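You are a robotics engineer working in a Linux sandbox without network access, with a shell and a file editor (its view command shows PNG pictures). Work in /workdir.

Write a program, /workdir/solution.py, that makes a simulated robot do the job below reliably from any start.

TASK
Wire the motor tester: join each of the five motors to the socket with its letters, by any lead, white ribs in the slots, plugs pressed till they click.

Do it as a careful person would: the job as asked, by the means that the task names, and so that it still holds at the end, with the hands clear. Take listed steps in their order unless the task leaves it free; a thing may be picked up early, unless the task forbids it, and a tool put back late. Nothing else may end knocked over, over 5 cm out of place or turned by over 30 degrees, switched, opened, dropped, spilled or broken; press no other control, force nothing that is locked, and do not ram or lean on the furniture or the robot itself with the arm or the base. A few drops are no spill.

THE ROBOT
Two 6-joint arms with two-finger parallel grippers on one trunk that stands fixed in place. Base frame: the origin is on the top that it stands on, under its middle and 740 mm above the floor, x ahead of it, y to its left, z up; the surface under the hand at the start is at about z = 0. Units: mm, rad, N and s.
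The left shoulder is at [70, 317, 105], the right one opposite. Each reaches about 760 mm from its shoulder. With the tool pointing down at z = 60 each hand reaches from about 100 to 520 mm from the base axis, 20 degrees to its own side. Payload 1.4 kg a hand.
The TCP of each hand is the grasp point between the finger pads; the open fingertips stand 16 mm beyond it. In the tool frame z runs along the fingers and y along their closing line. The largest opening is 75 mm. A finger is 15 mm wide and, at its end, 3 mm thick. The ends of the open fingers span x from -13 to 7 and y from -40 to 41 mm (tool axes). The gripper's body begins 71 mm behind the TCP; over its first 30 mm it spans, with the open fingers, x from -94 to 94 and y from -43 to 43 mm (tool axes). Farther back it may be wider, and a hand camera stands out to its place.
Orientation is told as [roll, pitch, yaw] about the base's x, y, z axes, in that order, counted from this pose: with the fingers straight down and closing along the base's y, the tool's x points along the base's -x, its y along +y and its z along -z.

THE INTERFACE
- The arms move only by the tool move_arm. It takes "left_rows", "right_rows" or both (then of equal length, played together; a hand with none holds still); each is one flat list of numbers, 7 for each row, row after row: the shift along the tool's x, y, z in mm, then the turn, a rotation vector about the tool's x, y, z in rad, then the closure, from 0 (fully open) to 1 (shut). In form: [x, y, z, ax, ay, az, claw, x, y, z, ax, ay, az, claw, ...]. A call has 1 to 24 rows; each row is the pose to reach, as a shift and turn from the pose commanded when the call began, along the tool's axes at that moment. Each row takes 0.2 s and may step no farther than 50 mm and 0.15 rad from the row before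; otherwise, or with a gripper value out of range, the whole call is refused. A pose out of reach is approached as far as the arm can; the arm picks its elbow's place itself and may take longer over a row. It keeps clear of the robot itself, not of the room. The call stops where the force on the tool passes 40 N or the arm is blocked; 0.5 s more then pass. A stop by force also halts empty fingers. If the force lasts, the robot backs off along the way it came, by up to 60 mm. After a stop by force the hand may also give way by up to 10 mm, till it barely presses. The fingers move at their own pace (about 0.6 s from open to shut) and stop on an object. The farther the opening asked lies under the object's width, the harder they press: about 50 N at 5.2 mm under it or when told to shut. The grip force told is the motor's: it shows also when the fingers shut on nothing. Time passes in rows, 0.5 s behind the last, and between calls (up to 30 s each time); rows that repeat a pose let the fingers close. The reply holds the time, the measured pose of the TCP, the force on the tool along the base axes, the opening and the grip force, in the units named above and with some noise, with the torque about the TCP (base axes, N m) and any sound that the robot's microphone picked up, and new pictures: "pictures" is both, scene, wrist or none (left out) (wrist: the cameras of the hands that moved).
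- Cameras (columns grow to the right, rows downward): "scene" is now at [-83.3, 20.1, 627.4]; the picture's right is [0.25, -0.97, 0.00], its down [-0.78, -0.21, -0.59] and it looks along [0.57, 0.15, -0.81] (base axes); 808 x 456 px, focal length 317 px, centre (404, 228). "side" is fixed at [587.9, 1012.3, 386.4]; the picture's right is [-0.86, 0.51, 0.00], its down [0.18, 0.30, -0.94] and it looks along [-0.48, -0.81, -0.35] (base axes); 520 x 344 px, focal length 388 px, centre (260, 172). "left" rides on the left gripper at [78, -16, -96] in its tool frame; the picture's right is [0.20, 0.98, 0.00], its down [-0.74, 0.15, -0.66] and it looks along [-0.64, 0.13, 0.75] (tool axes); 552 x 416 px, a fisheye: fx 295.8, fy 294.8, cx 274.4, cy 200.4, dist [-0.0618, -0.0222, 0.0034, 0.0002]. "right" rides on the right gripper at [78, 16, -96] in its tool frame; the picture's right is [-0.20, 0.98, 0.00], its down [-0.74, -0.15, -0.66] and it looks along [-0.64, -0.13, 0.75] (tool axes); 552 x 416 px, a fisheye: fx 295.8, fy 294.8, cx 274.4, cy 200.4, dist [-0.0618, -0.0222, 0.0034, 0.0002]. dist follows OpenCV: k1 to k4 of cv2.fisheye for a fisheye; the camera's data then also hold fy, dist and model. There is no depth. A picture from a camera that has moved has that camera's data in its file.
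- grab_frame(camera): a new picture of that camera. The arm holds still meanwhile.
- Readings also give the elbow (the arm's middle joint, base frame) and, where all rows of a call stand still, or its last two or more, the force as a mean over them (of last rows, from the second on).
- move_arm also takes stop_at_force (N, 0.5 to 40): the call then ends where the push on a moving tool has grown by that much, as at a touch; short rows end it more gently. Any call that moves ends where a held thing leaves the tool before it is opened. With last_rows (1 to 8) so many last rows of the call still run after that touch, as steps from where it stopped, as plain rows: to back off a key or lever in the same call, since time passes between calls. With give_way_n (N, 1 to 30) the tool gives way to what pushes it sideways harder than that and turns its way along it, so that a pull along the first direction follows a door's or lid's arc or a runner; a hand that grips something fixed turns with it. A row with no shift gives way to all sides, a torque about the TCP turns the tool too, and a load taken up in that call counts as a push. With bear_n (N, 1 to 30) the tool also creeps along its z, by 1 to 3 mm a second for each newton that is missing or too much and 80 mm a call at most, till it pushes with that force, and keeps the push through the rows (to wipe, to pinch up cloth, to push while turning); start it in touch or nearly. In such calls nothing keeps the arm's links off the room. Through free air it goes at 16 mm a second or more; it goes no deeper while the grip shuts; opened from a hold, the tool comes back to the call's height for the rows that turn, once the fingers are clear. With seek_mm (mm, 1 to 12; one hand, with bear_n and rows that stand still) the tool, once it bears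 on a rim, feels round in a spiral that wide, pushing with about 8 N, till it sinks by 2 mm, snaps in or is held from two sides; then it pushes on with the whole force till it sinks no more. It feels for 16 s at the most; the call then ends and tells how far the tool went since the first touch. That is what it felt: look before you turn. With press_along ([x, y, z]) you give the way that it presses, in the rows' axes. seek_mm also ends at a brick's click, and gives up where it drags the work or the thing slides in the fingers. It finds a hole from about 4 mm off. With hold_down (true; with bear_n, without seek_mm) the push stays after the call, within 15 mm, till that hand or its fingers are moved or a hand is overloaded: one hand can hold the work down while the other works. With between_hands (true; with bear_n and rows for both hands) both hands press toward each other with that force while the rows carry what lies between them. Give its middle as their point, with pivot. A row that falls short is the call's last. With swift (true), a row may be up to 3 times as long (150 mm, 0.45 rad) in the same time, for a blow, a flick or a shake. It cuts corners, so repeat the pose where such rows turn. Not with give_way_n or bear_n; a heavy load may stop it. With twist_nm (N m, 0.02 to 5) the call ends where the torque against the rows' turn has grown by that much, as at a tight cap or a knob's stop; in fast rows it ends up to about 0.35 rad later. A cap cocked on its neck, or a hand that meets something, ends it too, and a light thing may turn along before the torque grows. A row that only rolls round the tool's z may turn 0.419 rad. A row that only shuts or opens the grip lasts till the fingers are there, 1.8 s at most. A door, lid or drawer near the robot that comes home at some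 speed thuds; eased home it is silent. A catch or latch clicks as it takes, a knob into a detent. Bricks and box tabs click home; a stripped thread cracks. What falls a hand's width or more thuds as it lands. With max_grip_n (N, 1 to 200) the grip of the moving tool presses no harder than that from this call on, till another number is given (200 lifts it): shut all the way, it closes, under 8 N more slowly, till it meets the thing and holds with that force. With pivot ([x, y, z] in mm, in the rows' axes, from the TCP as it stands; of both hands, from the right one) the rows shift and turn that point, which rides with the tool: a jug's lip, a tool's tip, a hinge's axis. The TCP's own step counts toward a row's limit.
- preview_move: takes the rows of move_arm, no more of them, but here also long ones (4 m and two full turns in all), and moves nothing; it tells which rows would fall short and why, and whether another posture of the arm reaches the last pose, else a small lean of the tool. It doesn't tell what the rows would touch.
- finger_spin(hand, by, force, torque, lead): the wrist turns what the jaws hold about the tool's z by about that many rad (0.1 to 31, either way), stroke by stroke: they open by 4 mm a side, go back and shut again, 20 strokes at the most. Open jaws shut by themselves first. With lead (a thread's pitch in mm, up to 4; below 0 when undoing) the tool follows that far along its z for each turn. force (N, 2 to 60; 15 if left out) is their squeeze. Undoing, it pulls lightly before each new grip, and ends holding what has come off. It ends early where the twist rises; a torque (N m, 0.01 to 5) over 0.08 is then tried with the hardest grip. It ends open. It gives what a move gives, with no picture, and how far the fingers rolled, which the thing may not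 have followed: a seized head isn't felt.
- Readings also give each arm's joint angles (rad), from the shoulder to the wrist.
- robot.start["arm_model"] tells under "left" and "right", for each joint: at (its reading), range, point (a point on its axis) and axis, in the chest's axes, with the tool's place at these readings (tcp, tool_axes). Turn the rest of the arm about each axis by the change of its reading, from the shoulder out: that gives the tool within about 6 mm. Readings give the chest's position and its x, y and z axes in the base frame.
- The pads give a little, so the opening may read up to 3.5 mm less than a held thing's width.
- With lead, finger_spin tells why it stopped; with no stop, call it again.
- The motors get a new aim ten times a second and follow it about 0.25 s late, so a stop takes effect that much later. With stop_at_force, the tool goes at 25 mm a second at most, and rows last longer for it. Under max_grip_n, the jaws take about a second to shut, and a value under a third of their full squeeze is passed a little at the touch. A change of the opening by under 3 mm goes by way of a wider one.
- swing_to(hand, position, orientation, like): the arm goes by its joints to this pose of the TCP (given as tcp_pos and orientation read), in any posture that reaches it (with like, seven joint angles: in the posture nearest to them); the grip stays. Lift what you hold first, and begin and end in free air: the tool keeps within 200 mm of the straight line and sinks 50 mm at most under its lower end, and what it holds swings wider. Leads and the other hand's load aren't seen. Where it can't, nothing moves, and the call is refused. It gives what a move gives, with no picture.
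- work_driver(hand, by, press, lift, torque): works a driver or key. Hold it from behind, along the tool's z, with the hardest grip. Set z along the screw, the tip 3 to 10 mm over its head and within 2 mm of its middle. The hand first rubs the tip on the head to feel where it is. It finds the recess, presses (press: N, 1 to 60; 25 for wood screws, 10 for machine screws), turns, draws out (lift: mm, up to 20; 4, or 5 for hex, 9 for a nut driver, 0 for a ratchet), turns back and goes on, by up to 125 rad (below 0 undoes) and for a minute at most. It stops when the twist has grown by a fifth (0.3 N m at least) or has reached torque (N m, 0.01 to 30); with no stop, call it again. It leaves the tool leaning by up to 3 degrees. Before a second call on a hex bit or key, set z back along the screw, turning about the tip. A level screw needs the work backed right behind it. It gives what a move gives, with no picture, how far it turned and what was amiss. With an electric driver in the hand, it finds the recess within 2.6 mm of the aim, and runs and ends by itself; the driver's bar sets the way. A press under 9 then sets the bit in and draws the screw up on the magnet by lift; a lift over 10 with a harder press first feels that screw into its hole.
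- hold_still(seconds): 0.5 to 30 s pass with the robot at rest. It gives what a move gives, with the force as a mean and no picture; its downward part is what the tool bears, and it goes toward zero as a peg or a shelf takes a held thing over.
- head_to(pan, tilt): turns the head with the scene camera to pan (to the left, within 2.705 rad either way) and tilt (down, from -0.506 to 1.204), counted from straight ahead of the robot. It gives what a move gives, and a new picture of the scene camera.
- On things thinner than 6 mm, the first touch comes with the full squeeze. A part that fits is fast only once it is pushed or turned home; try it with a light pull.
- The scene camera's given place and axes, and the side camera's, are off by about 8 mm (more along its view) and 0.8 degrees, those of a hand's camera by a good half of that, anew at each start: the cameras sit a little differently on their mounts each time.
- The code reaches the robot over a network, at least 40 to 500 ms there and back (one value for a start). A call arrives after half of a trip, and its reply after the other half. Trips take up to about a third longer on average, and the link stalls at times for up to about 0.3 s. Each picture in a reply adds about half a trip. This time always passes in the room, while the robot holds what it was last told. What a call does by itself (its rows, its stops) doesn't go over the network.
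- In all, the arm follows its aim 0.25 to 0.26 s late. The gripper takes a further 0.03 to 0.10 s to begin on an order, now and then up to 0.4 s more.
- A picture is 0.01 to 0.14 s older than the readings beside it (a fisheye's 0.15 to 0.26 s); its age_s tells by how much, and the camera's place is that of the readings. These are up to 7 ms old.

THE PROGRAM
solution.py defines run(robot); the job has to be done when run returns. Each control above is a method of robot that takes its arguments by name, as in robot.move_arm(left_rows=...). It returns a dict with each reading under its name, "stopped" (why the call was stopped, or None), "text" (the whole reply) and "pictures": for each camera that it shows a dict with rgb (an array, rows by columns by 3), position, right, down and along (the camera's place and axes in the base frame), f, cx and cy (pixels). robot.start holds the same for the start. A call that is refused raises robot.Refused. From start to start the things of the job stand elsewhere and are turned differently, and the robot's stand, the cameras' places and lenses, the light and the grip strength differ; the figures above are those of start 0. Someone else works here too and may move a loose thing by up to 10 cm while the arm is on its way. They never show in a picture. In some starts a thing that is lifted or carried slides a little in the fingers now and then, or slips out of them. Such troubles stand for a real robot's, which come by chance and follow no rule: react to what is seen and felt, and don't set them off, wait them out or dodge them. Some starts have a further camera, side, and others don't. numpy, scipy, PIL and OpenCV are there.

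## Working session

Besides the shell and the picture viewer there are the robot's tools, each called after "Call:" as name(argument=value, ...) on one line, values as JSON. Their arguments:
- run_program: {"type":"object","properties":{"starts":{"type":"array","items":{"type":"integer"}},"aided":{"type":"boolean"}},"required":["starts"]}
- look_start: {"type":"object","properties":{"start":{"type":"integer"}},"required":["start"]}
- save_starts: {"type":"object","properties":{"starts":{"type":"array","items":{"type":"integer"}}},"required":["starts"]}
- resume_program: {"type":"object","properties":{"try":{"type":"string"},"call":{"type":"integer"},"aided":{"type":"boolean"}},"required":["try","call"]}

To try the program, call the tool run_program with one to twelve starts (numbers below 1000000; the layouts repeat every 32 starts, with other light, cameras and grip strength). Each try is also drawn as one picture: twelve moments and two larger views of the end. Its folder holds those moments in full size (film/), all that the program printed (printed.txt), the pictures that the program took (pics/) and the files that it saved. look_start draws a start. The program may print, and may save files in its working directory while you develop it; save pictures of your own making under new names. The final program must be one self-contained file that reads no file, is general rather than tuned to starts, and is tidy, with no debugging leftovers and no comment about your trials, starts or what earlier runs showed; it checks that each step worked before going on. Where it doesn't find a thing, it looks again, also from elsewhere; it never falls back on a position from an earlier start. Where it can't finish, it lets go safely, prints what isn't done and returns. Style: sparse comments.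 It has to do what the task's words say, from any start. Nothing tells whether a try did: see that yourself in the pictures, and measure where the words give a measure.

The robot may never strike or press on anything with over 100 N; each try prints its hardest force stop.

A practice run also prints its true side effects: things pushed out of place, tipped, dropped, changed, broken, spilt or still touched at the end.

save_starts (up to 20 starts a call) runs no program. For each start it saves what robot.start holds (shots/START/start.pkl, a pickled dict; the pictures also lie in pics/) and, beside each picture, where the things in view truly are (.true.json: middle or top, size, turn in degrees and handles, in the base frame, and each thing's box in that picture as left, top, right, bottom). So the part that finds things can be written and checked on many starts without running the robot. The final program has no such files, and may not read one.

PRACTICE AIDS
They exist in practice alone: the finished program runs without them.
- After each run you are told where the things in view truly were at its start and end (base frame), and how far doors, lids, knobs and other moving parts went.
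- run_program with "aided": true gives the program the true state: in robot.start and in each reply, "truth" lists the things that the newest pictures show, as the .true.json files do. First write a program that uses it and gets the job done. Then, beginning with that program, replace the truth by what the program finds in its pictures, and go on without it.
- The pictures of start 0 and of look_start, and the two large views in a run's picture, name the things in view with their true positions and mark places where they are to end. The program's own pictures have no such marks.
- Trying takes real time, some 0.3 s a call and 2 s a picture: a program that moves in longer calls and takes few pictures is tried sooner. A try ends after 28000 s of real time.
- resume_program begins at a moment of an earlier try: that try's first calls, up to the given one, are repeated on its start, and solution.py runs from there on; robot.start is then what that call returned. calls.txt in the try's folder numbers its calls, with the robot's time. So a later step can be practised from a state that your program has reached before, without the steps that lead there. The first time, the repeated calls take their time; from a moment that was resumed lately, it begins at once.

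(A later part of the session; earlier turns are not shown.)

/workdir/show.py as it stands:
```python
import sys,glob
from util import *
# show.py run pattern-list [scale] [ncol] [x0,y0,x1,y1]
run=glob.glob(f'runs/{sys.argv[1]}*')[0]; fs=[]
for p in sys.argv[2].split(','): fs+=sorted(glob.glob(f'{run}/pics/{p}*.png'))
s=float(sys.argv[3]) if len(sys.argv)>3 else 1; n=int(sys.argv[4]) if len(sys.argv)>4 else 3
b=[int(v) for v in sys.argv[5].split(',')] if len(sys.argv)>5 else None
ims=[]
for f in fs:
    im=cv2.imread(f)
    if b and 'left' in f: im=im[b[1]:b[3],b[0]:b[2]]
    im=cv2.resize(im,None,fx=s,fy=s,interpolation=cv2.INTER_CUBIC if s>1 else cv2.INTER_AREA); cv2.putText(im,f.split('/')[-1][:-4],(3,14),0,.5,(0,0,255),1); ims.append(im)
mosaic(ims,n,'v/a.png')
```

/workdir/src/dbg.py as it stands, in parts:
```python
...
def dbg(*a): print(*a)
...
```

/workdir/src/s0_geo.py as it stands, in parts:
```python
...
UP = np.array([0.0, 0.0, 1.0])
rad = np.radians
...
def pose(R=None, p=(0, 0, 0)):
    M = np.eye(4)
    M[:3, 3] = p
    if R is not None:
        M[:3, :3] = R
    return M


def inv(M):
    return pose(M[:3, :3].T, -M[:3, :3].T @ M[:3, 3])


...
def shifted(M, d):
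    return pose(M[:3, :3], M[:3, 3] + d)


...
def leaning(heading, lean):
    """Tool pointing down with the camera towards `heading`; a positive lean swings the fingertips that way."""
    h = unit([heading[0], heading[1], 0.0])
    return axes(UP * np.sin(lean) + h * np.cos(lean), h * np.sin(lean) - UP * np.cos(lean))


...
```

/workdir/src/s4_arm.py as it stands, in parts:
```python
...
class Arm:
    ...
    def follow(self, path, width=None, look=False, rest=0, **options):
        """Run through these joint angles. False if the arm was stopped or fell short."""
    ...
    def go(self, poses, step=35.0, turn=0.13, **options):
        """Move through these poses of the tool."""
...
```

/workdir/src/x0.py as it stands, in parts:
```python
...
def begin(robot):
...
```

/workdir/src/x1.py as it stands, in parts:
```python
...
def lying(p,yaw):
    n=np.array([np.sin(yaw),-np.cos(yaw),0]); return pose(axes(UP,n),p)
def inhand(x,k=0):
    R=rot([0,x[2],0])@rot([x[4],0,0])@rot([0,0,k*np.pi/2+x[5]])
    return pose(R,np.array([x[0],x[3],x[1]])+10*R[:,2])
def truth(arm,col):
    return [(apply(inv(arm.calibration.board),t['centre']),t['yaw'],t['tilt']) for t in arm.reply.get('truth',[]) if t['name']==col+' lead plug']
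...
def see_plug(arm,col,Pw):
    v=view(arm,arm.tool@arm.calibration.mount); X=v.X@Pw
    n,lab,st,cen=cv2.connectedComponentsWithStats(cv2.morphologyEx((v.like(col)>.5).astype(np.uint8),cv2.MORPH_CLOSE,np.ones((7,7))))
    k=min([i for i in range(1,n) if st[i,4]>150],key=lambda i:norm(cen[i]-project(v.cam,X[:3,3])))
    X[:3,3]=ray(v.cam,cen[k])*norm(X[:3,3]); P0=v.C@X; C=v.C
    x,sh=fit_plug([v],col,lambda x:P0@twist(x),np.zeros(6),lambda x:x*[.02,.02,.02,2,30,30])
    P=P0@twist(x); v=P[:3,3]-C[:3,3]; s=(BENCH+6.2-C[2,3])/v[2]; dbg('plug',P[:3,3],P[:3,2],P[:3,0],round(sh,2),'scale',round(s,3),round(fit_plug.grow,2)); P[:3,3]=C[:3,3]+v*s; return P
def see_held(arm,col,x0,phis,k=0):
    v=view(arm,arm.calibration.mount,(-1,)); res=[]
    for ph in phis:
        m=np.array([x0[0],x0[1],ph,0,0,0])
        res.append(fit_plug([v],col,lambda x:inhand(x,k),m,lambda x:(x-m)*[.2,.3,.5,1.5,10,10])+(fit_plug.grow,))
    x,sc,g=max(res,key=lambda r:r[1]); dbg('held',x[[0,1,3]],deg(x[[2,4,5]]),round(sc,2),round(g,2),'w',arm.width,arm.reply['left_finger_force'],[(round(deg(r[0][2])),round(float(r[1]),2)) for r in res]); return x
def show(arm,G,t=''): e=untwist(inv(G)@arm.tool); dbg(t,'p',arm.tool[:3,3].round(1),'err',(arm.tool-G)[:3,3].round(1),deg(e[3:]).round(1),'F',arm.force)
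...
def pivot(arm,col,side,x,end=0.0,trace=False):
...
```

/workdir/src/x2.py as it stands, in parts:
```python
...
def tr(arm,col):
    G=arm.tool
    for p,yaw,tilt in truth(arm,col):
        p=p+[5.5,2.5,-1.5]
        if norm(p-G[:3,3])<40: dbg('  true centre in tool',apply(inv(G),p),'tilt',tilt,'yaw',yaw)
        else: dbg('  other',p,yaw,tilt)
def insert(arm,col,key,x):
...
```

```bash
cd /workdir; cat src/x0.py src/x1.py src/x2.py; tail -40 solution.py
```

```text
MARKS=landmarks(MOTOR_NAMES,BOX_NAMES)
def fix(arm,reach=4,doubt=(1.5,0.008),add=True):
    c=arm.calibration; X0=inv(arm.tool@c.mount)
    r=track_board(arm.picture,X0,MARKS,reach,doubt)
    if r is None: dbg('no board'); return arm.tool
    G=inv(r[0])@inv(c.mount); e=untwist(inv(arm.tool)@G)
    dbg('  board n',r[2],'innov',e[:3],deg(e[3:]))
    if add: c.add(arm.q,r[0],r[1])
    return inv(r[0])@inv(c.mount)
def begin(robot):
    sc,B=search_board(robot.start['pictures']['scene'],MARKS)
    arm=Arm(robot,B); c=arm.calibration
    G=arm.tool; out=unit((G[:3,3]-apply(c.base,arm.chain.points[0]))*[1,1,0])
    arm.go([shifted(G,40*UP-50*out)],width=30)
    pics=[]
    for p,yaw,al in [((-20,70,150),180,-10),((-20,-110,140),150,-15),((-50,170,150),-140,-10),((20,0,120),180,-5)]:
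        arm.go([pose(leaning([np.cos(rad(yaw)),np.sin(rad(yaw))],rad(al)),p)],look=True,rest=1); pics.append((arm.q,arm.picture))
    X,sh=fit_fingers(arm.picture,np.max([p['rgb'] for q,p in pics],0),inv(c.mount),arm.width); c.first_mount=c.mount=inv(X); dbg('fingers',sh,c.mount[:3,3])
    for k,(q,p) in enumerate(pics):
        arm.q,arm.picture=q,p; fix(arm,30 if k<2 else 12,(15,.07) if k<2 else (6,.03))
    dbg(c.x[:3],deg(c.x[3:6]),c.offsets*1000)
    return arm
BENCH=-1.5
def lying(p,yaw):
    n=np.array([np.sin(yaw),-np.cos(yaw),0]); return pose(axes(UP,n),p)
def inhand(x,k=0):
    R=rot([0,x[2],0])@rot([x[4],0,0])@rot([0,0,k*np.pi/2+x[5]])
    return pose(R,np.array([x[0],x[3],x[1]])+10*R[:,2])
def truth(arm,col):
    return [(apply(inv(arm.calibration.board),t['centre']),t['yaw'],t['tilt']) for t in arm.reply.get('truth',[]) if t['name']==col+' lead plug']
BC=[None]
def view(arm,C,sides=(-1,1)):
    c=arm.picture
    if BC[0] is None: BC[0]=bench_colour(c['rgb'])
    return View(c,C,BC[0],finger_hulls(c,inv(arm.calibration.mount),arm.width,sides))
def see_plug(arm,col,Pw):
    v=view(arm,arm.tool@arm.calibration.mount); X=v.X@Pw
    n,lab,st,cen=cv2.connectedComponentsWithStats(cv2.morphologyEx((v.like(col)>.5).astype(np.uint8),cv2.MORPH_CLOSE,np.ones((7,7))))
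    k=min([i for i in range(1,n) if st[i,4]>150],key=lambda i:norm(cen[i]-project(v.cam,X[:3,3])))
    X[:3,3]=ray(v.cam,cen[k])*norm(X[:3,3]); P0=v.C@X; C=v.C
    x,sh=fit_plug([v],col,lambda x:P0@twist(x),np.zeros(6),lambda x:x*[.02,.02,.02,2,30,30])
    P=P0@twist(x); v=P[:3,3]-C[:3,3]; s=(BENCH+6.2-C[2,3])/v[2]; dbg('plug',P[:3,3],P[:3,2],P[:3,0],round(sh,2),'scale',round(s,3),round(fit_plug.grow,2)); P[:3,3]=C[:3,3]+v*s; return P
def see_held(arm,col,x0,phis,k=0):
    v=view(arm,arm.calibration.mount,(-1,)); res=[]
    for ph in phis:
        m=np.array([x0[0],x0[1],ph,0,0,0])
        res.append(fit_plug([v],col,lambda x:inhand(x,k),m,lambda x:(x-m)*[.2,.3,.5,1.5,10,10])+(fit_plug.grow,))
    x,sc,g=max(res,key=lambda r:r[1]); dbg('held',x[[0,1,3]],deg(x[[2,4,5]]),round(sc,2),round(g,2),'w',arm.width,arm.reply['left_finger_force'],[(round(deg(r[0][2])),round(float(r[1]),2)) for r in res]); return x
def show(arm,G,t=''): e=untwist(inv(G)@arm.tool); dbg(t,'p',arm.tool[:3,3].round(1),'err',(arm.tool-G)[:3,3].round(1),deg(e[3:]).round(1),'F',arm.force)
def grasp(arm,col,Pw,al,force):
    x=np.array([2.5,11,np.pi/2-al,0,0,0]); H=inhand(x)
    arm.go([shifted(Pw@inv(H),40*UP)],width=34,look=True,rest=1); Pw=see_plug(arm,col,Pw)
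    arm.go([shifted(Pw@inv(H),14*UP)],step=15,look=True,rest=1); Pw=see_plug(arm,col,Pw)
    G=Pw@inv(H); arm.go([shifted(G,-2*UP)],step=6,rest=1); show(arm,G)
    for k in range(5):
        w=arm.width; arm.follow([arm.command],width=0,rest=1,max_grip_n=force); dbg('w',arm.width,arm.reply['left_finger_force'],arm.reply['clock'])
        if k and abs(arm.width-w)<0.5: break
    arm.follow([arm.command],look=True)
    x=see_held(arm,col,x,[x[2]])
    arm.go([shifted(G,45*UP)],step=20,look=True,rest=1); return see_held(arm,col,x,[x[2]])
def wallpose(side,x,theta,lean,z,press,xw=-85):
    n=np.array([0,-side,0.]); c=np.array([xw,side*132.5,z])+press*n
    piv=c-26*(n*np.sin(theta)-UP*np.cos(theta))-5.7*(n*np.cos(theta)+UP*np.sin(theta))
    R=leaning(n,lean); return pose(R,piv-R@[x[0],0,x[1]])
def pivot(arm,col,side,x,end=0.0,trace=False):
    a=rad(-20); th=x[2]+a
    arm.go([wallpose(side,x,th,a,55,-8)]); G=wallpose(side,x,th,a,14,-6)
    arm.go([G],step=15,look=True,rest=1); fix(arm); show(arm,G)
    n=int(th/rad(8))+1; P=[wallpose(side,x,th*(1-k/n),a+(end-a)*(k/n)**2,14-2*k/n,1.5) for k in range(n+1)]
    if trace:
        for k in range(0,n+1,2):
            arm.go(P[k:k+2],step=4,turn=0.07,look=True,rest=1); fix(arm,add=False); show(arm,P[k:k+2][-1]); see_held(arm,col,x,rad([-10,10,30,50,70]))
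    else: arm.go(P,step=4,turn=0.07,rest=1); show(arm,P[-1])
    G=shifted(P[-1],[0,side*6,0]); arm.go([G,shifted(G,50*UP)],step=20,look=True,rest=1)
    return see_held(arm,col,x,rad([-15,0,15,30,45]))
def pivot(arm,col,side,x,end=0.0,push=20):
    a=rad(-20); th=x[2]+a
    arm.go([wallpose(side,x,th,a,55,-8)]); G=wallpose(side,x,th,a,15,-6)
    arm.go([G],step=15,look=True,rest=1); fix(arm)
    n=int(th/rad(8))+1; P=[wallpose(side,x,th*(1-k/n),a,15,push) for k in range(n+1)]
    P+=[wallpose(side,x,0,end+rad(4),15,push)]
    arm.go(P,step=6,turn=0.08,rest=1,look=True); show(arm,P[-1],'wall'); G=fix(arm,add=False); dbg(truth(arm,col))
    dbg('lean',deg(np.arcsin(G[:3,2]@[0,-side,0])),arm.reply['left_finger_force'])
    G=shifted(arm.tool,[0,side*5,0]); arm.go([G,shifted(G,50*UP)],step=20,look=True,rest=1)
    y=see_held(arm,col,[-3,12],rad([-15,0,15,30,45])); tr(arm,col); return y
def tr(arm,col):
    G=arm.tool
    for p,yaw,tilt in truth(arm,col):
        p=p+[5.5,2.5,-1.5]
        if norm(p-G[:3,3])<40: dbg('  true centre in tool',apply(inv(G),p),'tilt',tilt,'yaw',yaw)
        else: dbg('  other',p,yaw,tilt)
def insert(arm,col,key,x):
    S=pose(axes(np.array([-1.,0,0]),-UP),SOCKETS[key])
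    at=lambda h,x: shifted(S,(16+h)*UP)@inv(inhand(x))
    arm.go([at(40,x)],max_grip_n=50); arm.go([at(5,x)],step=15,look=True,rest=1); fix(arm); x=see_held(arm,col,x,[x[2]]); tr(arm,col)
    arm.go([at(3,x)],step=4,look=True,rest=1); G=fix(arm); dbg('nose',apply(G@inhand(x),[0,0,16])-S[:3,3])
    for h in (-3,-10,-16,-22,-30,-38):
        arm.go([at(h,x)],step=3,rest=2,look=h in(-10,-38)); dbg(h,'nose',apply(arm.tool@inhand(x),[0,0,16])-S[:3,3],'F',arm.force,[l for l in arm.reply['text'].split('\n') if 'sound' in l or 'click' in l])
        if 'click' in arm.reply['text']: dbg({k:v for k,v in arm.reply.items() if 'click' in str(v) and k!='text'}); break
    arm.go([at(-10,x)],rest=1); arm.follow([arm.command],width=28,rest=1); G=arm.tool
    arm.go([shifted(G,70*UP)],step=20,look=True); tr(arm,col)
    if trace:
        for k in range(0,n+1,2):
            arm.go(P[k:k+2],step=4,turn=0.07,look=True,rest=1); fix(arm,add=False); show(arm,P[k:k+2][-1]); see_held(arm,col,x,rad([-10,10,30,50,70]))
    else: arm.go(P,step=4,turn=0.07,rest=1); show(arm,P[-1])
    G=shifted(P[-1],[0,side*6,0]); arm.go([G,shifted(G,50*UP)],step=20,look=True,rest=1)
    return see_held(arm,col,x,rad([-15,0,15,30,45]))
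def pivot(arm,col,side,x,end=0.0,push=20):
    a=rad(-20); th=x[2]+a
    arm.go([wallpose(side,x,th,a,55,-8)]); G=wallpose(side,x,th,a,15,-6)
    arm.go([G],step=15,look=True,rest=1); fix(arm)
    n=int(th/rad(8))+1; P=[wallpose(side,x,th*(1-k/n),a,15,push) for k in range(n+1)]
    P+=[wallpose(side,x,0,end+rad(4),15,push)]
    arm.go(P,step=6,turn=0.08,rest=1,look=True); show(arm,P[-1],'wall'); G=fix(arm,add=False); dbg(truth(arm,col))
    dbg('lean',deg(np.arcsin(G[:3,2]@[0,-side,0])),arm.reply['left_finger_force'])
    G=shifted(arm.tool,[0,side*5,0]); arm.go([G,shifted(G,50*UP)],step=20,look=True,rest=1)
    y=see_held(arm,col,[-3,12],rad([-15,0,15,30,45])); tr(arm,col); return y
def tr(arm,col):
    G=arm.tool
    for p,yaw,tilt in truth(arm,col):
        p=p+[5.5,2.5,-1.5]
        if norm(p-G[:3,3])<40: dbg('  true centre in tool',apply(inv(G),p),'tilt',tilt,'yaw',yaw)
        else: dbg('  other',p,yaw,tilt)
def insert(arm,col,key,x):
    S=pose(axes(np.array([-1.,0,0]),-UP),SOCKETS[key])
    at=lambda h,x: shifted(S,(16+h)*UP)@inv(inhand(x))
    arm.go([at(40,x)],max_grip_n=50); arm.go([at(5,x)],step=15,look=True,rest=1); fix(arm); x=see_held(arm,col,x,[x[2]]); tr(arm,col)
    arm.go([at(3,x)],step=4,look=True,rest=1); G=fix(arm); dbg('nose',apply(G@inhand(x),[0,0,16])-S[:3,3])
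    for h in (-3,-10,-16,-22,-30,-38):
        arm.go([at(h,x)],step=3,rest=2,look=h in(-10,-38)); dbg(h,'nose',apply(arm.tool@inhand(x),[0,0,16])-S[:3,3],'F',arm.force,[l for l in arm.reply['text'].split('\n') if 'sound' in l or 'click' in l])
        if 'click' in arm.reply['text']: dbg({k:v for k,v in arm.reply.items() if 'click' in str(v) and k!='text'}); break
    arm.go([at(-10,x)],rest=1); arm.follow([arm.command],width=28,rest=1); G=arm.tool
    arm.go([shifted(G,70*UP)],step=20,look=True); tr(arm,col)
def run(robot):
    arm=begin(robot); c=arm.calibration
    arm.go([pose(leaning([0,-1],0),[-20,230,100])],look=True); T=truth(arm,'blue')
    p,yaw,_=min(T,key=lambda t:t[0][0])
    x=grasp(arm,'blue',lying(p,rad(yaw)),rad(20),3); x=np.array([0,12,rad(70),0,0,0]); tr(arm,'blue')
    x=pivot(arm,'blue',1,x)
    insert(arm,'blue',('box',0),x)
    arm.go([pose(leaning([0,-1],0),[-20,260,160])],look=True); robot.grab_frame(camera='side'); robot.grab_frame(camera='scene')
```

View /workdir/start0/pics/000_scene.png

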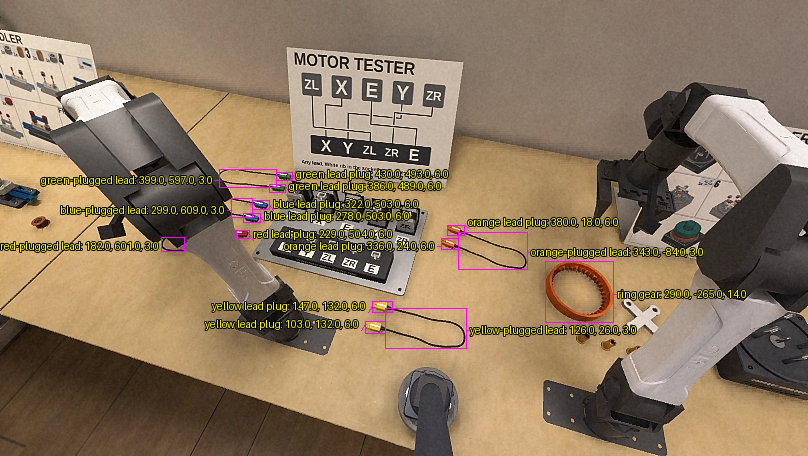

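View /workdir/start0/pics/000_side.png

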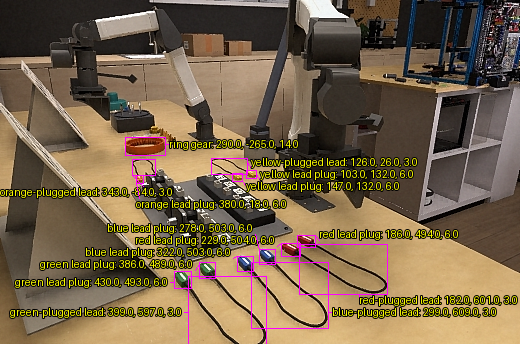

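```bash
cd /workdir; ls runs; ls runs/016*; cat runs/016*/printed.txt; cat runs/014*/printed.txt; cat shots/0/pics/000_scene.true.json | head -c 2500
```

```text
002_start1
004_start0
005_start0
006_start0
007_start0
008_start0
009_start0
009_start1
009_start10
009_start2
009_start4
009_start6
010_start4
011_start2
012_start0
013_start0
014_start0
015_start0
016_start0
calls.txt
film
film.png
pics
printed.txt
solution.py
fingers 1.0 [  79.38  -17.19 -101.45]
  board n 18 innov [-9.92  5.07 -0.14] [ 0.04 -0.91 -2.6 ]
  board n 18 innov [ 1.71 -5.13 -0.36] [ 0.06 -0.31 -0.05]
no board
  board n 18 innov [ 0.76 -0.42  0.08] [ 0.17 -0.01  0.01]
[-1.86  4.68  5.27] [-0.01  0.57  0.14] [  0.12   8.83 -19.21 -34.44  -4.67  41.84]
plug [-21.9  234.77   2.06] [ 0.01 -1.   -0.01] [ 0.02 -0.01  1.  ] 0.86 scale 0.985 0.03
plug [-21.01 234.14   2.21] [ 0.   -1.   -0.02] [ 0.04 -0.02  1.  ] 0.89 scale 0.983 0.02
 p [-20.9 249.1  17.5] err [-0.5 -0.5  3. ] [ 0.3  0.  -0.3] F [-0.8  1.5  4.8]
w 28.3 1.7 27.6
w 28.3 2.3 28.6
held [ 0.67 13.93  0.16] [66.7  -1.   -1.63] 0.88 -0.2 w 28.3 1.5 [(67, 0.88)]
held [ 2.54 16.16 -1.71] [68.98  1.68  8.02] 0.27 0.48 w 7.9 0.1 [(69, 0.27)]
  other [-20.5 233.5   4.5] 0.0 90
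  other [ 23.5 233.5   4.5] 0.0 90
  board n 4 innov [ 1.64  0.42 -0.5 ] [-0.01  0.3   0.07]
wall p [-86.3 118.8  52.3] err [-1.3 -0.2 -0.6] [-0.3 -0.   0.2] F [-1.2 -2.3 -2. ]
  board n 10 innov [ 0.26 -0.65  0.46] [-0.3  -0.21  0.19]
[(array([-26., 231.,   6.]), 0.0, 90), (array([ 18., 231.,   6.]), 0.0, 90)]
lean 3.790657600479457 0.1
held [-3. 12.  0.] [-15.   0.   0.] 0.0 0.48 w 0.0 0.1 [(-15, 0.0), (0, 0.0), (15, 0.0), (30, 0.0), (45, 0.0)]
  other [-20.5 233.5   4.5] 0.0 90
  other [ 23.5 233.5   4.5] 0.0 90
  board n 18 innov [-0.96 -0.22  0.28] [-0.04 -0.04  0.05]
held [-3. 12.  0.] [-15.   0.   0.] 0.0 0.48 w 0.0 0.1 [(-15, 0.0)]
  other [-20.5 233.5   4.5] 0.0 90
  other [ 23.5 233.5   4.5] 0.0 90
  board n 18 innov [-0.55 -0.74 -0.08] [-0.04 -0.03  0.29]
nose [ 0.63 -0.18  2.83]
-3 nose [-0.84 -0.54 -3.54] F [ 0.2 -0.1  1.4] []
-10 nose [ -1.21   0.71 -10.85] F [ 0.2 -0.5  1.9] []
-16 nose [ -1.5   -0.38 -16.66] F [-0.8  0.6  0.5] []
-22 nose [ -0.89   0.19 -22.2 ] F [0.5 0.  3.2] []
-30 nose [ -0.28   0.44 -22.58] F [ 5.6 -0.7 10.3] []
-38 nose [  0.6    0.74 -23.17] F [ 6.1  0.9 15.1] []
  other [-20.5 233.5   4.5] 0.0 90
  other [ 23.5 233.5   4.5] 0.0 90
fingers 1.0 [  79.38  -17.15 -101.48]
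  board n 16 innov [-10.04   5.01  -0.12] [ 0.1  -0.88 -2.61]
  board n 16 innov [ 1.   -5.02 -0.27] [ 0.06 -0.31 -0.08]
no board
  board n 18 innov [ 0.7  -0.62 -0.21] [ 0.15 -0.14  0.07]
[-1.09  3.82  5.33] [-0.04  0.59  0.25] [ -0.18   8.47 -20.23 -33.83  -4.72  39.63]
plug [-21.89 234.73   1.43] [ 0.01 -1.   -0.01] [ 0.02 -0.01  1.  ] 0.95 scale 0.981
plug [-21.15 234.09   1.83] [ 0.01 -1.   -0.02] [ 0.04 -0.02  1.  ] 0.92 scale 0.981
 p [-20.5 247.4  17.5] err [-0.  -0.2  2.4] [0.2 0.2 0.1] F [-1.8  2.1  5.3]
 p [-19.2 247.3  17.7] err [ 1.3 -0.3  2.6] [ 0.6  0.1 -0.3] F [-0.7  1.   4.4]
held [-1.01 11.53  0.56] [55.72 -1.03 -2.99] 0.89 w 15.8
held [-1.46 12.36  0.58] [56.91 -1.   -2.31] 0.93 w 15.8
  true centre in tool [ 7.55  1.08 17.15] tilt 90 yaw 0.0
  other [ 23.5 233.5   4.5] 0.0 90
  board n 4 innov [ 1.19  0.3  -0.12] [-0.03  0.29  0.1 ]
wall p [-81.9 139.   50.3] err [ 3.1 13.4  0.3] [ 0.4 -3.6 -0.3] F [-1.6  1.  -0.4]
  board n 5 innov [-1.64  0.08  0.83] [-0.16 -0.34 -0.02]
[(array([-89., 143.,  27.]), 0.0, 17), (array([ 19., 215.,   8.]), 65.0, 75)]
from wall: phi 6.907465857910007 px 3.476650962942815
held [ 2.52 12.56 -0.09] [-2.31 -2.86 -2.08] 0.52 w 15.0
  true centre in tool [-2.03  2.01 25.08] tilt 17 yaw 0.0
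  other [ 25.5 217.5   8.5] 64.0 66
  board n 14 innov [-0.21 -0.41 -0.3 ] [-0.02  0.08  0.02]
held [ 1.65 13.39 -0.09] [-1.44 -2.51 -1.09] 0.64 w 15.0
  true centre in tool [ 0.75  0.42 20.42] tilt 24 yaw -92.0
  other [ 56.5 196.5   8.5] -79.0 78
  board n 14 innov [-0.59 -1.16 -0.25] [-0.07  0.11  0.26]
nose [-0.68 -0.5   1.96]
-3 nose [ 0.18 -0.69 -2.89] F [3.1 0.8 2.5] []
-10 nose [ 2.96  1.19 -5.04] F [ 4.  -0.1  8.2] []
-16 nose [ 3.18 -0.26 -5.5 ] F [ 2.8  0.4 10.1] []
-22 nose [ 3.09  1.07 -6.18] F [ 3.4 -0.1 13.1] []
-30 nose [ 3.12 -0.11 -6.97] F [ 2.7  0.2 17.4] []
-38 nose [ 2.97  1.11 -7.63] F [ 2.1 -0.5 20.6] []
  other [57.5 71.5 72.5] -89.0 14
  other [ 57.5 196.5   8.5] -91.0 79
{"time_s": 0.0, "things": [{"name": "red-plugged lead", "centre": [182.0, 601.0, 3.0], "corners": [[181.0, 516.0, 6.0], [223.0, 526.0, 6.0], [183.0, 668.0, 2.0], [149.0, 660.0, 2.0]], "top_z": 6.0, "box": [161, 237, 184, 251]}, {"name": "red lead plug", "centre": [186.0, 494.0, 6.0], "size": [16.0, 12.0, 32.0], "yaw": 14.0, "tilt": 90, "foot_top_z": [0.0, 12.0]}, {"name": "red lead plug", "centre": [229.0, 504.0, 6.0], "size": [16.0, 12.0, 32.0], "yaw": 14.0, "tilt": 90, "foot_top_z": [0.0, 12.0], "box": [236, 230, 249, 238]}, {"name": "blue-plugged lead", "centre": [299.0, 609.0, 3.0], "corners": [[278.0, 526.0, 6.0], [322.0, 526.0, 6.0], [310.0, 679.0, 2.0], [284.0, 677.0, 2.0]], "top_z": 6.0, "box": [231, 198, 252, 217]}, {"name": "blue lead plug", "centre": [278.0, 503.0, 6.0], "size": [16.0, 12.0, 32.0], "yaw": 0.0, "tilt": 90, "foot_top_z": [0.0, 12.0], "box": [243, 213, 260, 222]}, {"name": "blue lead plug", "centre": [322.0, 503.0, 6.0], "size": [16.0, 12.0, 32.0], "yaw": 0.0, "tilt": 90, "foot_top_z": [0.0, 12.0], "box": [252, 200, 269, 209]}, {"name": "green-plugged lead",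 "centre": [399.0, 597.0, 3.0], "corners": [[384.0, 512.0, 6.0], [428.0, 515.0, 6.0], [409.0, 666.0, 2.0], [377.0, 664.0, 2.0]], "top_z": 6.0, "box": [219, 169, 276, 187]}, {"name": "green lead plug", "centre": [386.0, 489.0, 6.0], "size": [16.0, 12.0, 32.0], "yaw": 5.0, "tilt": 90, "foot_top_z": [0.0, 12.0], "box": [269, 184, 285, 192]}, {"name": "green lead plug", "centre": [430.0, 493.0, 6.0], "size": [16.0, 12.0, 32.0], "yaw": 5.0, "tilt": 90, "foot_top_z": [0.0, 12.0], "box": [276, 172, 292, 180]}, {"name": "yellow-plugged lead", "centre": [126.0, 26.0, 3.0], "corners": [[116.0, -45.0, 2.0], [147.0, -39.0, 2.0], [147.0, 110.0, 6.0], [103.0, 109.0, 6.0]], "top_z": 6.0, "box": [385, 308, 466, 348]}, {"name": "yellow lead plug", "centre": [103.0, 132.0, 6.0], "size": [16.0, 12.0, 32.0], "yaw": -179.0, "tilt": 90, "foot_top_z": [0.0, 12.0], "box": [365, 321, 385, 333]}, {"name": "yellow lead plug", "centre": [147.0, 132.0, 6.0], "size": [16.0, 12.0, 32.0], "yaw": -179.0, "tilt": 90, "foot_top_z": [0.0, 12.0], "box": [372, 301, 392, 312]}, {"name": "orange-plugged lead", "centre": [343.0, -84.0, 3.0], "corners": [[353.0, -152.0, 2.0], [377.0, -5.0, 6.0], [333.0, 2.0, 6.0], [322.0, -153.0, 2.0]], "top_z": 6.0, "box": [458, 232, 527, 269]}, {"name": "orange lead plug", "centre": [336.0, 24.0, 6.0], "size": [16.0, 12.0, 32.0], "yaw": 172.0, "tilt": 90, "foot_top_z": [0.0, 12.0], "b
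```

```bash
cd /workdir; cat > src/x3.py <<'EOF'
def grasp(arm,col,Pw,al,force):
    x=np.array([-1.5,13.3,np.pi/2-al,0,0,0]); H=inhand(x)
    arm.go([shifted(Pw@inv(H),40*UP)],width=34,look=True,rest=1); Pw=see_plug(arm,col,Pw)
    arm.go([shifted(Pw@inv(H),14*UP)],width=26,step=15,look=True,rest=1); Pw=see_plug(arm,col,Pw)
    G=Pw@inv(H); arm.go([G],step=6,rest=1,look=True); show(arm,G); see_held(arm,col,x,[x[2]])
    for k in range(5):
        w=arm.width; arm.follow([arm.command],width=0,rest=1,max_grip_n=force); dbg('w',arm.width,arm.reply['left_finger_force'],arm.reply['clock'])
        if k and abs(arm.width-w)<0.5: break
    arm.follow([arm.command],look=True)
    x=see_held(arm,col,x,[x[2]])
    arm.go([shifted(G,45*UP)],step=20,look=True,rest=1); return see_held(arm,col,x,[x[2]])
EOF
cat src/x0.py src/x1.py src/x2.py src/x3.py - <<'EOF' | ./b.sh
def run(robot):
    arm=begin(robot); c=arm.calibration
    arm.go([pose(leaning([0,-1],0),[-20,230,100])],look=True); T=truth(arm,'blue')
    p,yaw,_=min(T,key=lambda t:t[0][0])
    x=grasp(arm,'blue',lying(p,rad(yaw)),rad(20),3); tr(arm,'blue')
    x=pivot(arm,'blue',1,x)
    insert(arm,'blue',('box',0),x)
    arm.go([pose(leaning([0,-1],0),[-20,260,160])],look=True); robot.grab_frame(camera='side'); robot.grab_frame(camera='scene')
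EOF
```

```text
(no output)
```

Call:
run_program(starts=[0], aided=true)

```text
start 0: the program ran to its end; ended at 65 s after 32 calls; force stops 1, the hardest at 40 N; side effects: none; picture: runs/017_start0/film.png
truly, at the start (base frame, mm): red-plugged lead middle [182.0, 601.0, 3.0]; red lead plug middle [186.0, 494.0, 6.0], turned 14.0 degrees; red lead plug middle [229.0, 504.0, 6.0], turned 14.0 degrees; blue-plugged lead middle [299.0, 609.0, 3.0]; blue lead plug middle [278.0, 503.0, 6.0], turned 0.0 degrees; blue lead plug middle [322.0, 503.0, 6.0], turned 0.0 degrees; green-plugged lead middle [399.0, 597.0, 3.0]; green lead plug middle [386.0, 489.0, 6.0], turned 5.0 degrees; green lead plug middle [430.0, 493.0, 6.0], turned 5.0 degrees; yellow-plugged lead middle [126.0, 26.0, 3.0]; yellow lead plug middle [103.0, 132.0, 6.0], turned -179.0 degrees; yellow lead plug middle [147.0, 132.0, 6.0], turned -179.0 degrees; orange-plugged lead middle [343.0, -84.0, 3.0]; orange lead plug middle [336.0, 24.0, 6.0], turned 172.0 degrees; orange lead plug middle [380.0, 18.0, 6.0], turned 172.0 degrees; ring gear middle [290.0, -265.0, 14.0], turned -90.0 degrees
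truly, at the end (base frame, mm): red-plugged lead middle [182.0, 601.0, 3.0]; red lead plug middle [186.0, 494.0, 6.0], turned 14.0 degrees; red lead plug middle [229.0, 504.0, 6.0], turned 14.0 degrees; blue-plugged lead middle [403.0, 384.0, 19.0]; blue lead plug middle [296.0, 396.0, 15.0], turned 49.0 degrees; blue lead plug middle [344.0, 483.0, 10.0], turned 36.0 degrees; green-plugged lead middle [399.0, 597.0, 3.0]; green lead plug middle [386.0, 489.0, 6.0], turned 5.0 degrees; green lead plug middle [430.0, 493.0, 6.0], turned 5.0 degrees; yellow-plugged lead middle [126.0, 26.0, 3.0]; yellow lead plug middle [103.0, 132.0, 6.0], turned -179.0 degrees; yellow lead plug middle [147.0, 132.0, 6.0], turned -179.0 degrees; orange-plugged lead middle [343.0, -84.0, 3.0]; orange lead plug middle [336.0, 24.0, 6.0], turned 172.0 degrees; orange lead plug middle [380.0, 18.0, 6.0], turned 172.0 degrees; ring gear middle [290.0, -265.0, 14.0], turned -90.0 degrees
fingers 1.0 [  79.34  -17.22 -101.49]
  board n 16 innov [-10.13   4.81  -0.03] [ 0.13 -0.89 -2.62]
  board n 18 innov [ 1.2  -4.85 -0.35] [ 0.12 -0.37 -0.02]
no board
  board n 18 innov [ 0.78 -0.53 -0.24] [ 0.09 -0.1   0.13]
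[-1.12  3.93  5.44] [-0.06  0.63  0.21] [ -0.09   7.07 -19.23 -33.61  -5.03  39.28]
plug [-21.72 234.56   1.24] [ 0.02 -1.   -0.01] [ 0.01 -0.01  1.  ] 0.87 scale 0.981 0.04
plug [-21.53 233.23   1.33] [ 0.   -1.   -0.02] [ 0.04 -0.02  1.  ] 0.89 scale 0.978 0.04
 p [-20.7 244.7  18.8] err [-0.  -0.8  0.8] [ 0.  -0.1 -0.1] F [-1.2  0.4  1.4]
held [-4.48 14.61 -0.22] [67.49 -0.35 -1.25] 0.89 -0.06 w 25.7 0.1 [(67, 0.89)]
w 15.8 6.4 24.2
w 15.8 6.3 25.3
held [-4.11 13.8   0.74] [69.28 -0.17 -1.15] 0.88 -0.32 w 15.8 5.6 [(69, 0.88)]
held [-4.32 14.17  0.8 ] [69.49 -0.18 -1.22] 0.89 -0.32 w 15.8 6.1 [(69, 0.89)]
  true centre in tool [ 6.17  0.35 16.61] tilt 90 yaw 0.0
  other [ 23.5 233.5   4.5] 0.0 90
  board n 4 innov [ 1.26 -0.01 -0.28] [0.16 0.22 0.12]
wall p [-82.1 127.3  54. ] err [ 2.9 12.4 -1.4] [ 0.5 -3.5 -0.3] F [-1.5 -0.4 -1.6]
  board n 7 innov [-1.92  0.33  0.68] [-0.27 -0.42  0.11]
[(array([-90., 139.,  30.]), 0.0, 6), (array([ 21., 211.,   8.]), 67.0, 75)]
lean 0.08821262195859966 4.0
held [-4.3  13.45 -0.38] [-46.41  -1.73   2.53] 0.52 -0.07 w 15.8 4.1 [(-27, 0.46), (-46, 0.52), (39, 0.26), (38, 0.27), (40, 0.26)]
  true centre in tool [-13.79   2.89  25.32] tilt 5 yaw 0.0
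  other [ 29.5 212.5   9.5] 66.0 60
  board n 14 innov [-1.   -0.56 -0.01] [-0.21 -0.19  0.19]
held [-3.91 15.16 -0.3 ] [-40.69  -1.9    0.58] 0.55 -0.07 w 15.0 49.4 [(-41, 0.55)]
  true centre in tool [-10.95   1.05  22.31] tilt 23 yaw -88.0
  other [ 40.5 207.5   6.5] -109.0 90
  board n 13 innov [0.2  0.53 0.6 ] [ 0.02  0.04 -0.08]
nose [ 36.91  10.43 -25.55]
-3 nose [ 36.97  11.07 -25.65] F [3.8 0.6 6.6] []
-10 nose [ 37.22   9.81 -26.03] F [4.8 1.4 9.2] []
-16 nose [ 36.76  11.26 -26.14] F [ 7.7  0.5 12.8] []
-22 nose [ 36.54  11.15 -26.24] F [ 5.9  1.1 13.1] []
-30 nose [ 34.32  11.53 -26.68] F [ 8.8 -0.2 17.5] []
-38 nose [ 34.21  11.47 -26.78] F [ 8.4  0.1 19. ] []
STOP stopped in row 1 (left hand): the force on the tool passed its limit at 40 N (the readings are from after the stop); the commanded pose is now the measured one []
  other [ -2.5 126.5  13.5] 49.0 90
  other [ 45.5 213.5   8.5] 36.0 90
```

```bash
cd /workdir; ls runs/017*/pics; cat runs/017*/calls.txt | cut -c1-150; python show.py 017 '0' 0.6 4
```

```text
000_left.json
000_left.png
000_right.json
000_right.png
000_scene.json
000_scene.png
000_side.json
000_side.png
002_left.json
002_left.png
003_left.json
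003_left.png
005_left.json
005_left.png
006_left.json
006_left.png
008_left.json
008_left.png
009_left.json
009_left.png
011_left.json
011_left.png
012_left.json
012_left.png
016_left.json
016_left.png
017_left.json
017_left.png
020_left.json
020_left.png
021_left.json
021_left.png
023_left.json
023_left.png
026_left.json
026_left.png
027_left.json
027_left.png
030_left.json
030_left.png
035_left.json
035_left.png
038_left.json
038_left.png
040_left.json
040_left.png
041_side.json
041_side.png
042_scene.json
042_scene.png
1 2.0 s move_arm
2 4.5 s move_arm
3 6.9 s move_arm
4 10.1 s move_arm
5 12.5 s move_arm
6 16.2 s move_arm
7 18.0 s move_arm
8 19.8 s move_arm
9 21.7 s move_arm
10 24.2 s move_arm
11 25.3 s move_arm
12 26.4 s move_arm
13 28.2 s move_arm
14 30.3 s move_arm
15 32.0 s move_arm
16 37.1 s move_arm
17 39.3 s move_arm
18 42.8 s move_arm
19 44.5 s move_arm
20 46.9 s move_arm
21 48.7 s move_arm
22 50.4 s move_arm
23 52.0 s move_arm
24 53.5 s move_arm
25 55.0 s move_arm
26 56.7 s move_arm
27 58.0 s move_arm
28 59.0 s move_arm
29 60.7 s move_arm
30 64.3 s move_arm
31 64.6 s grab_frame
32 64.9 s grab_frame
```

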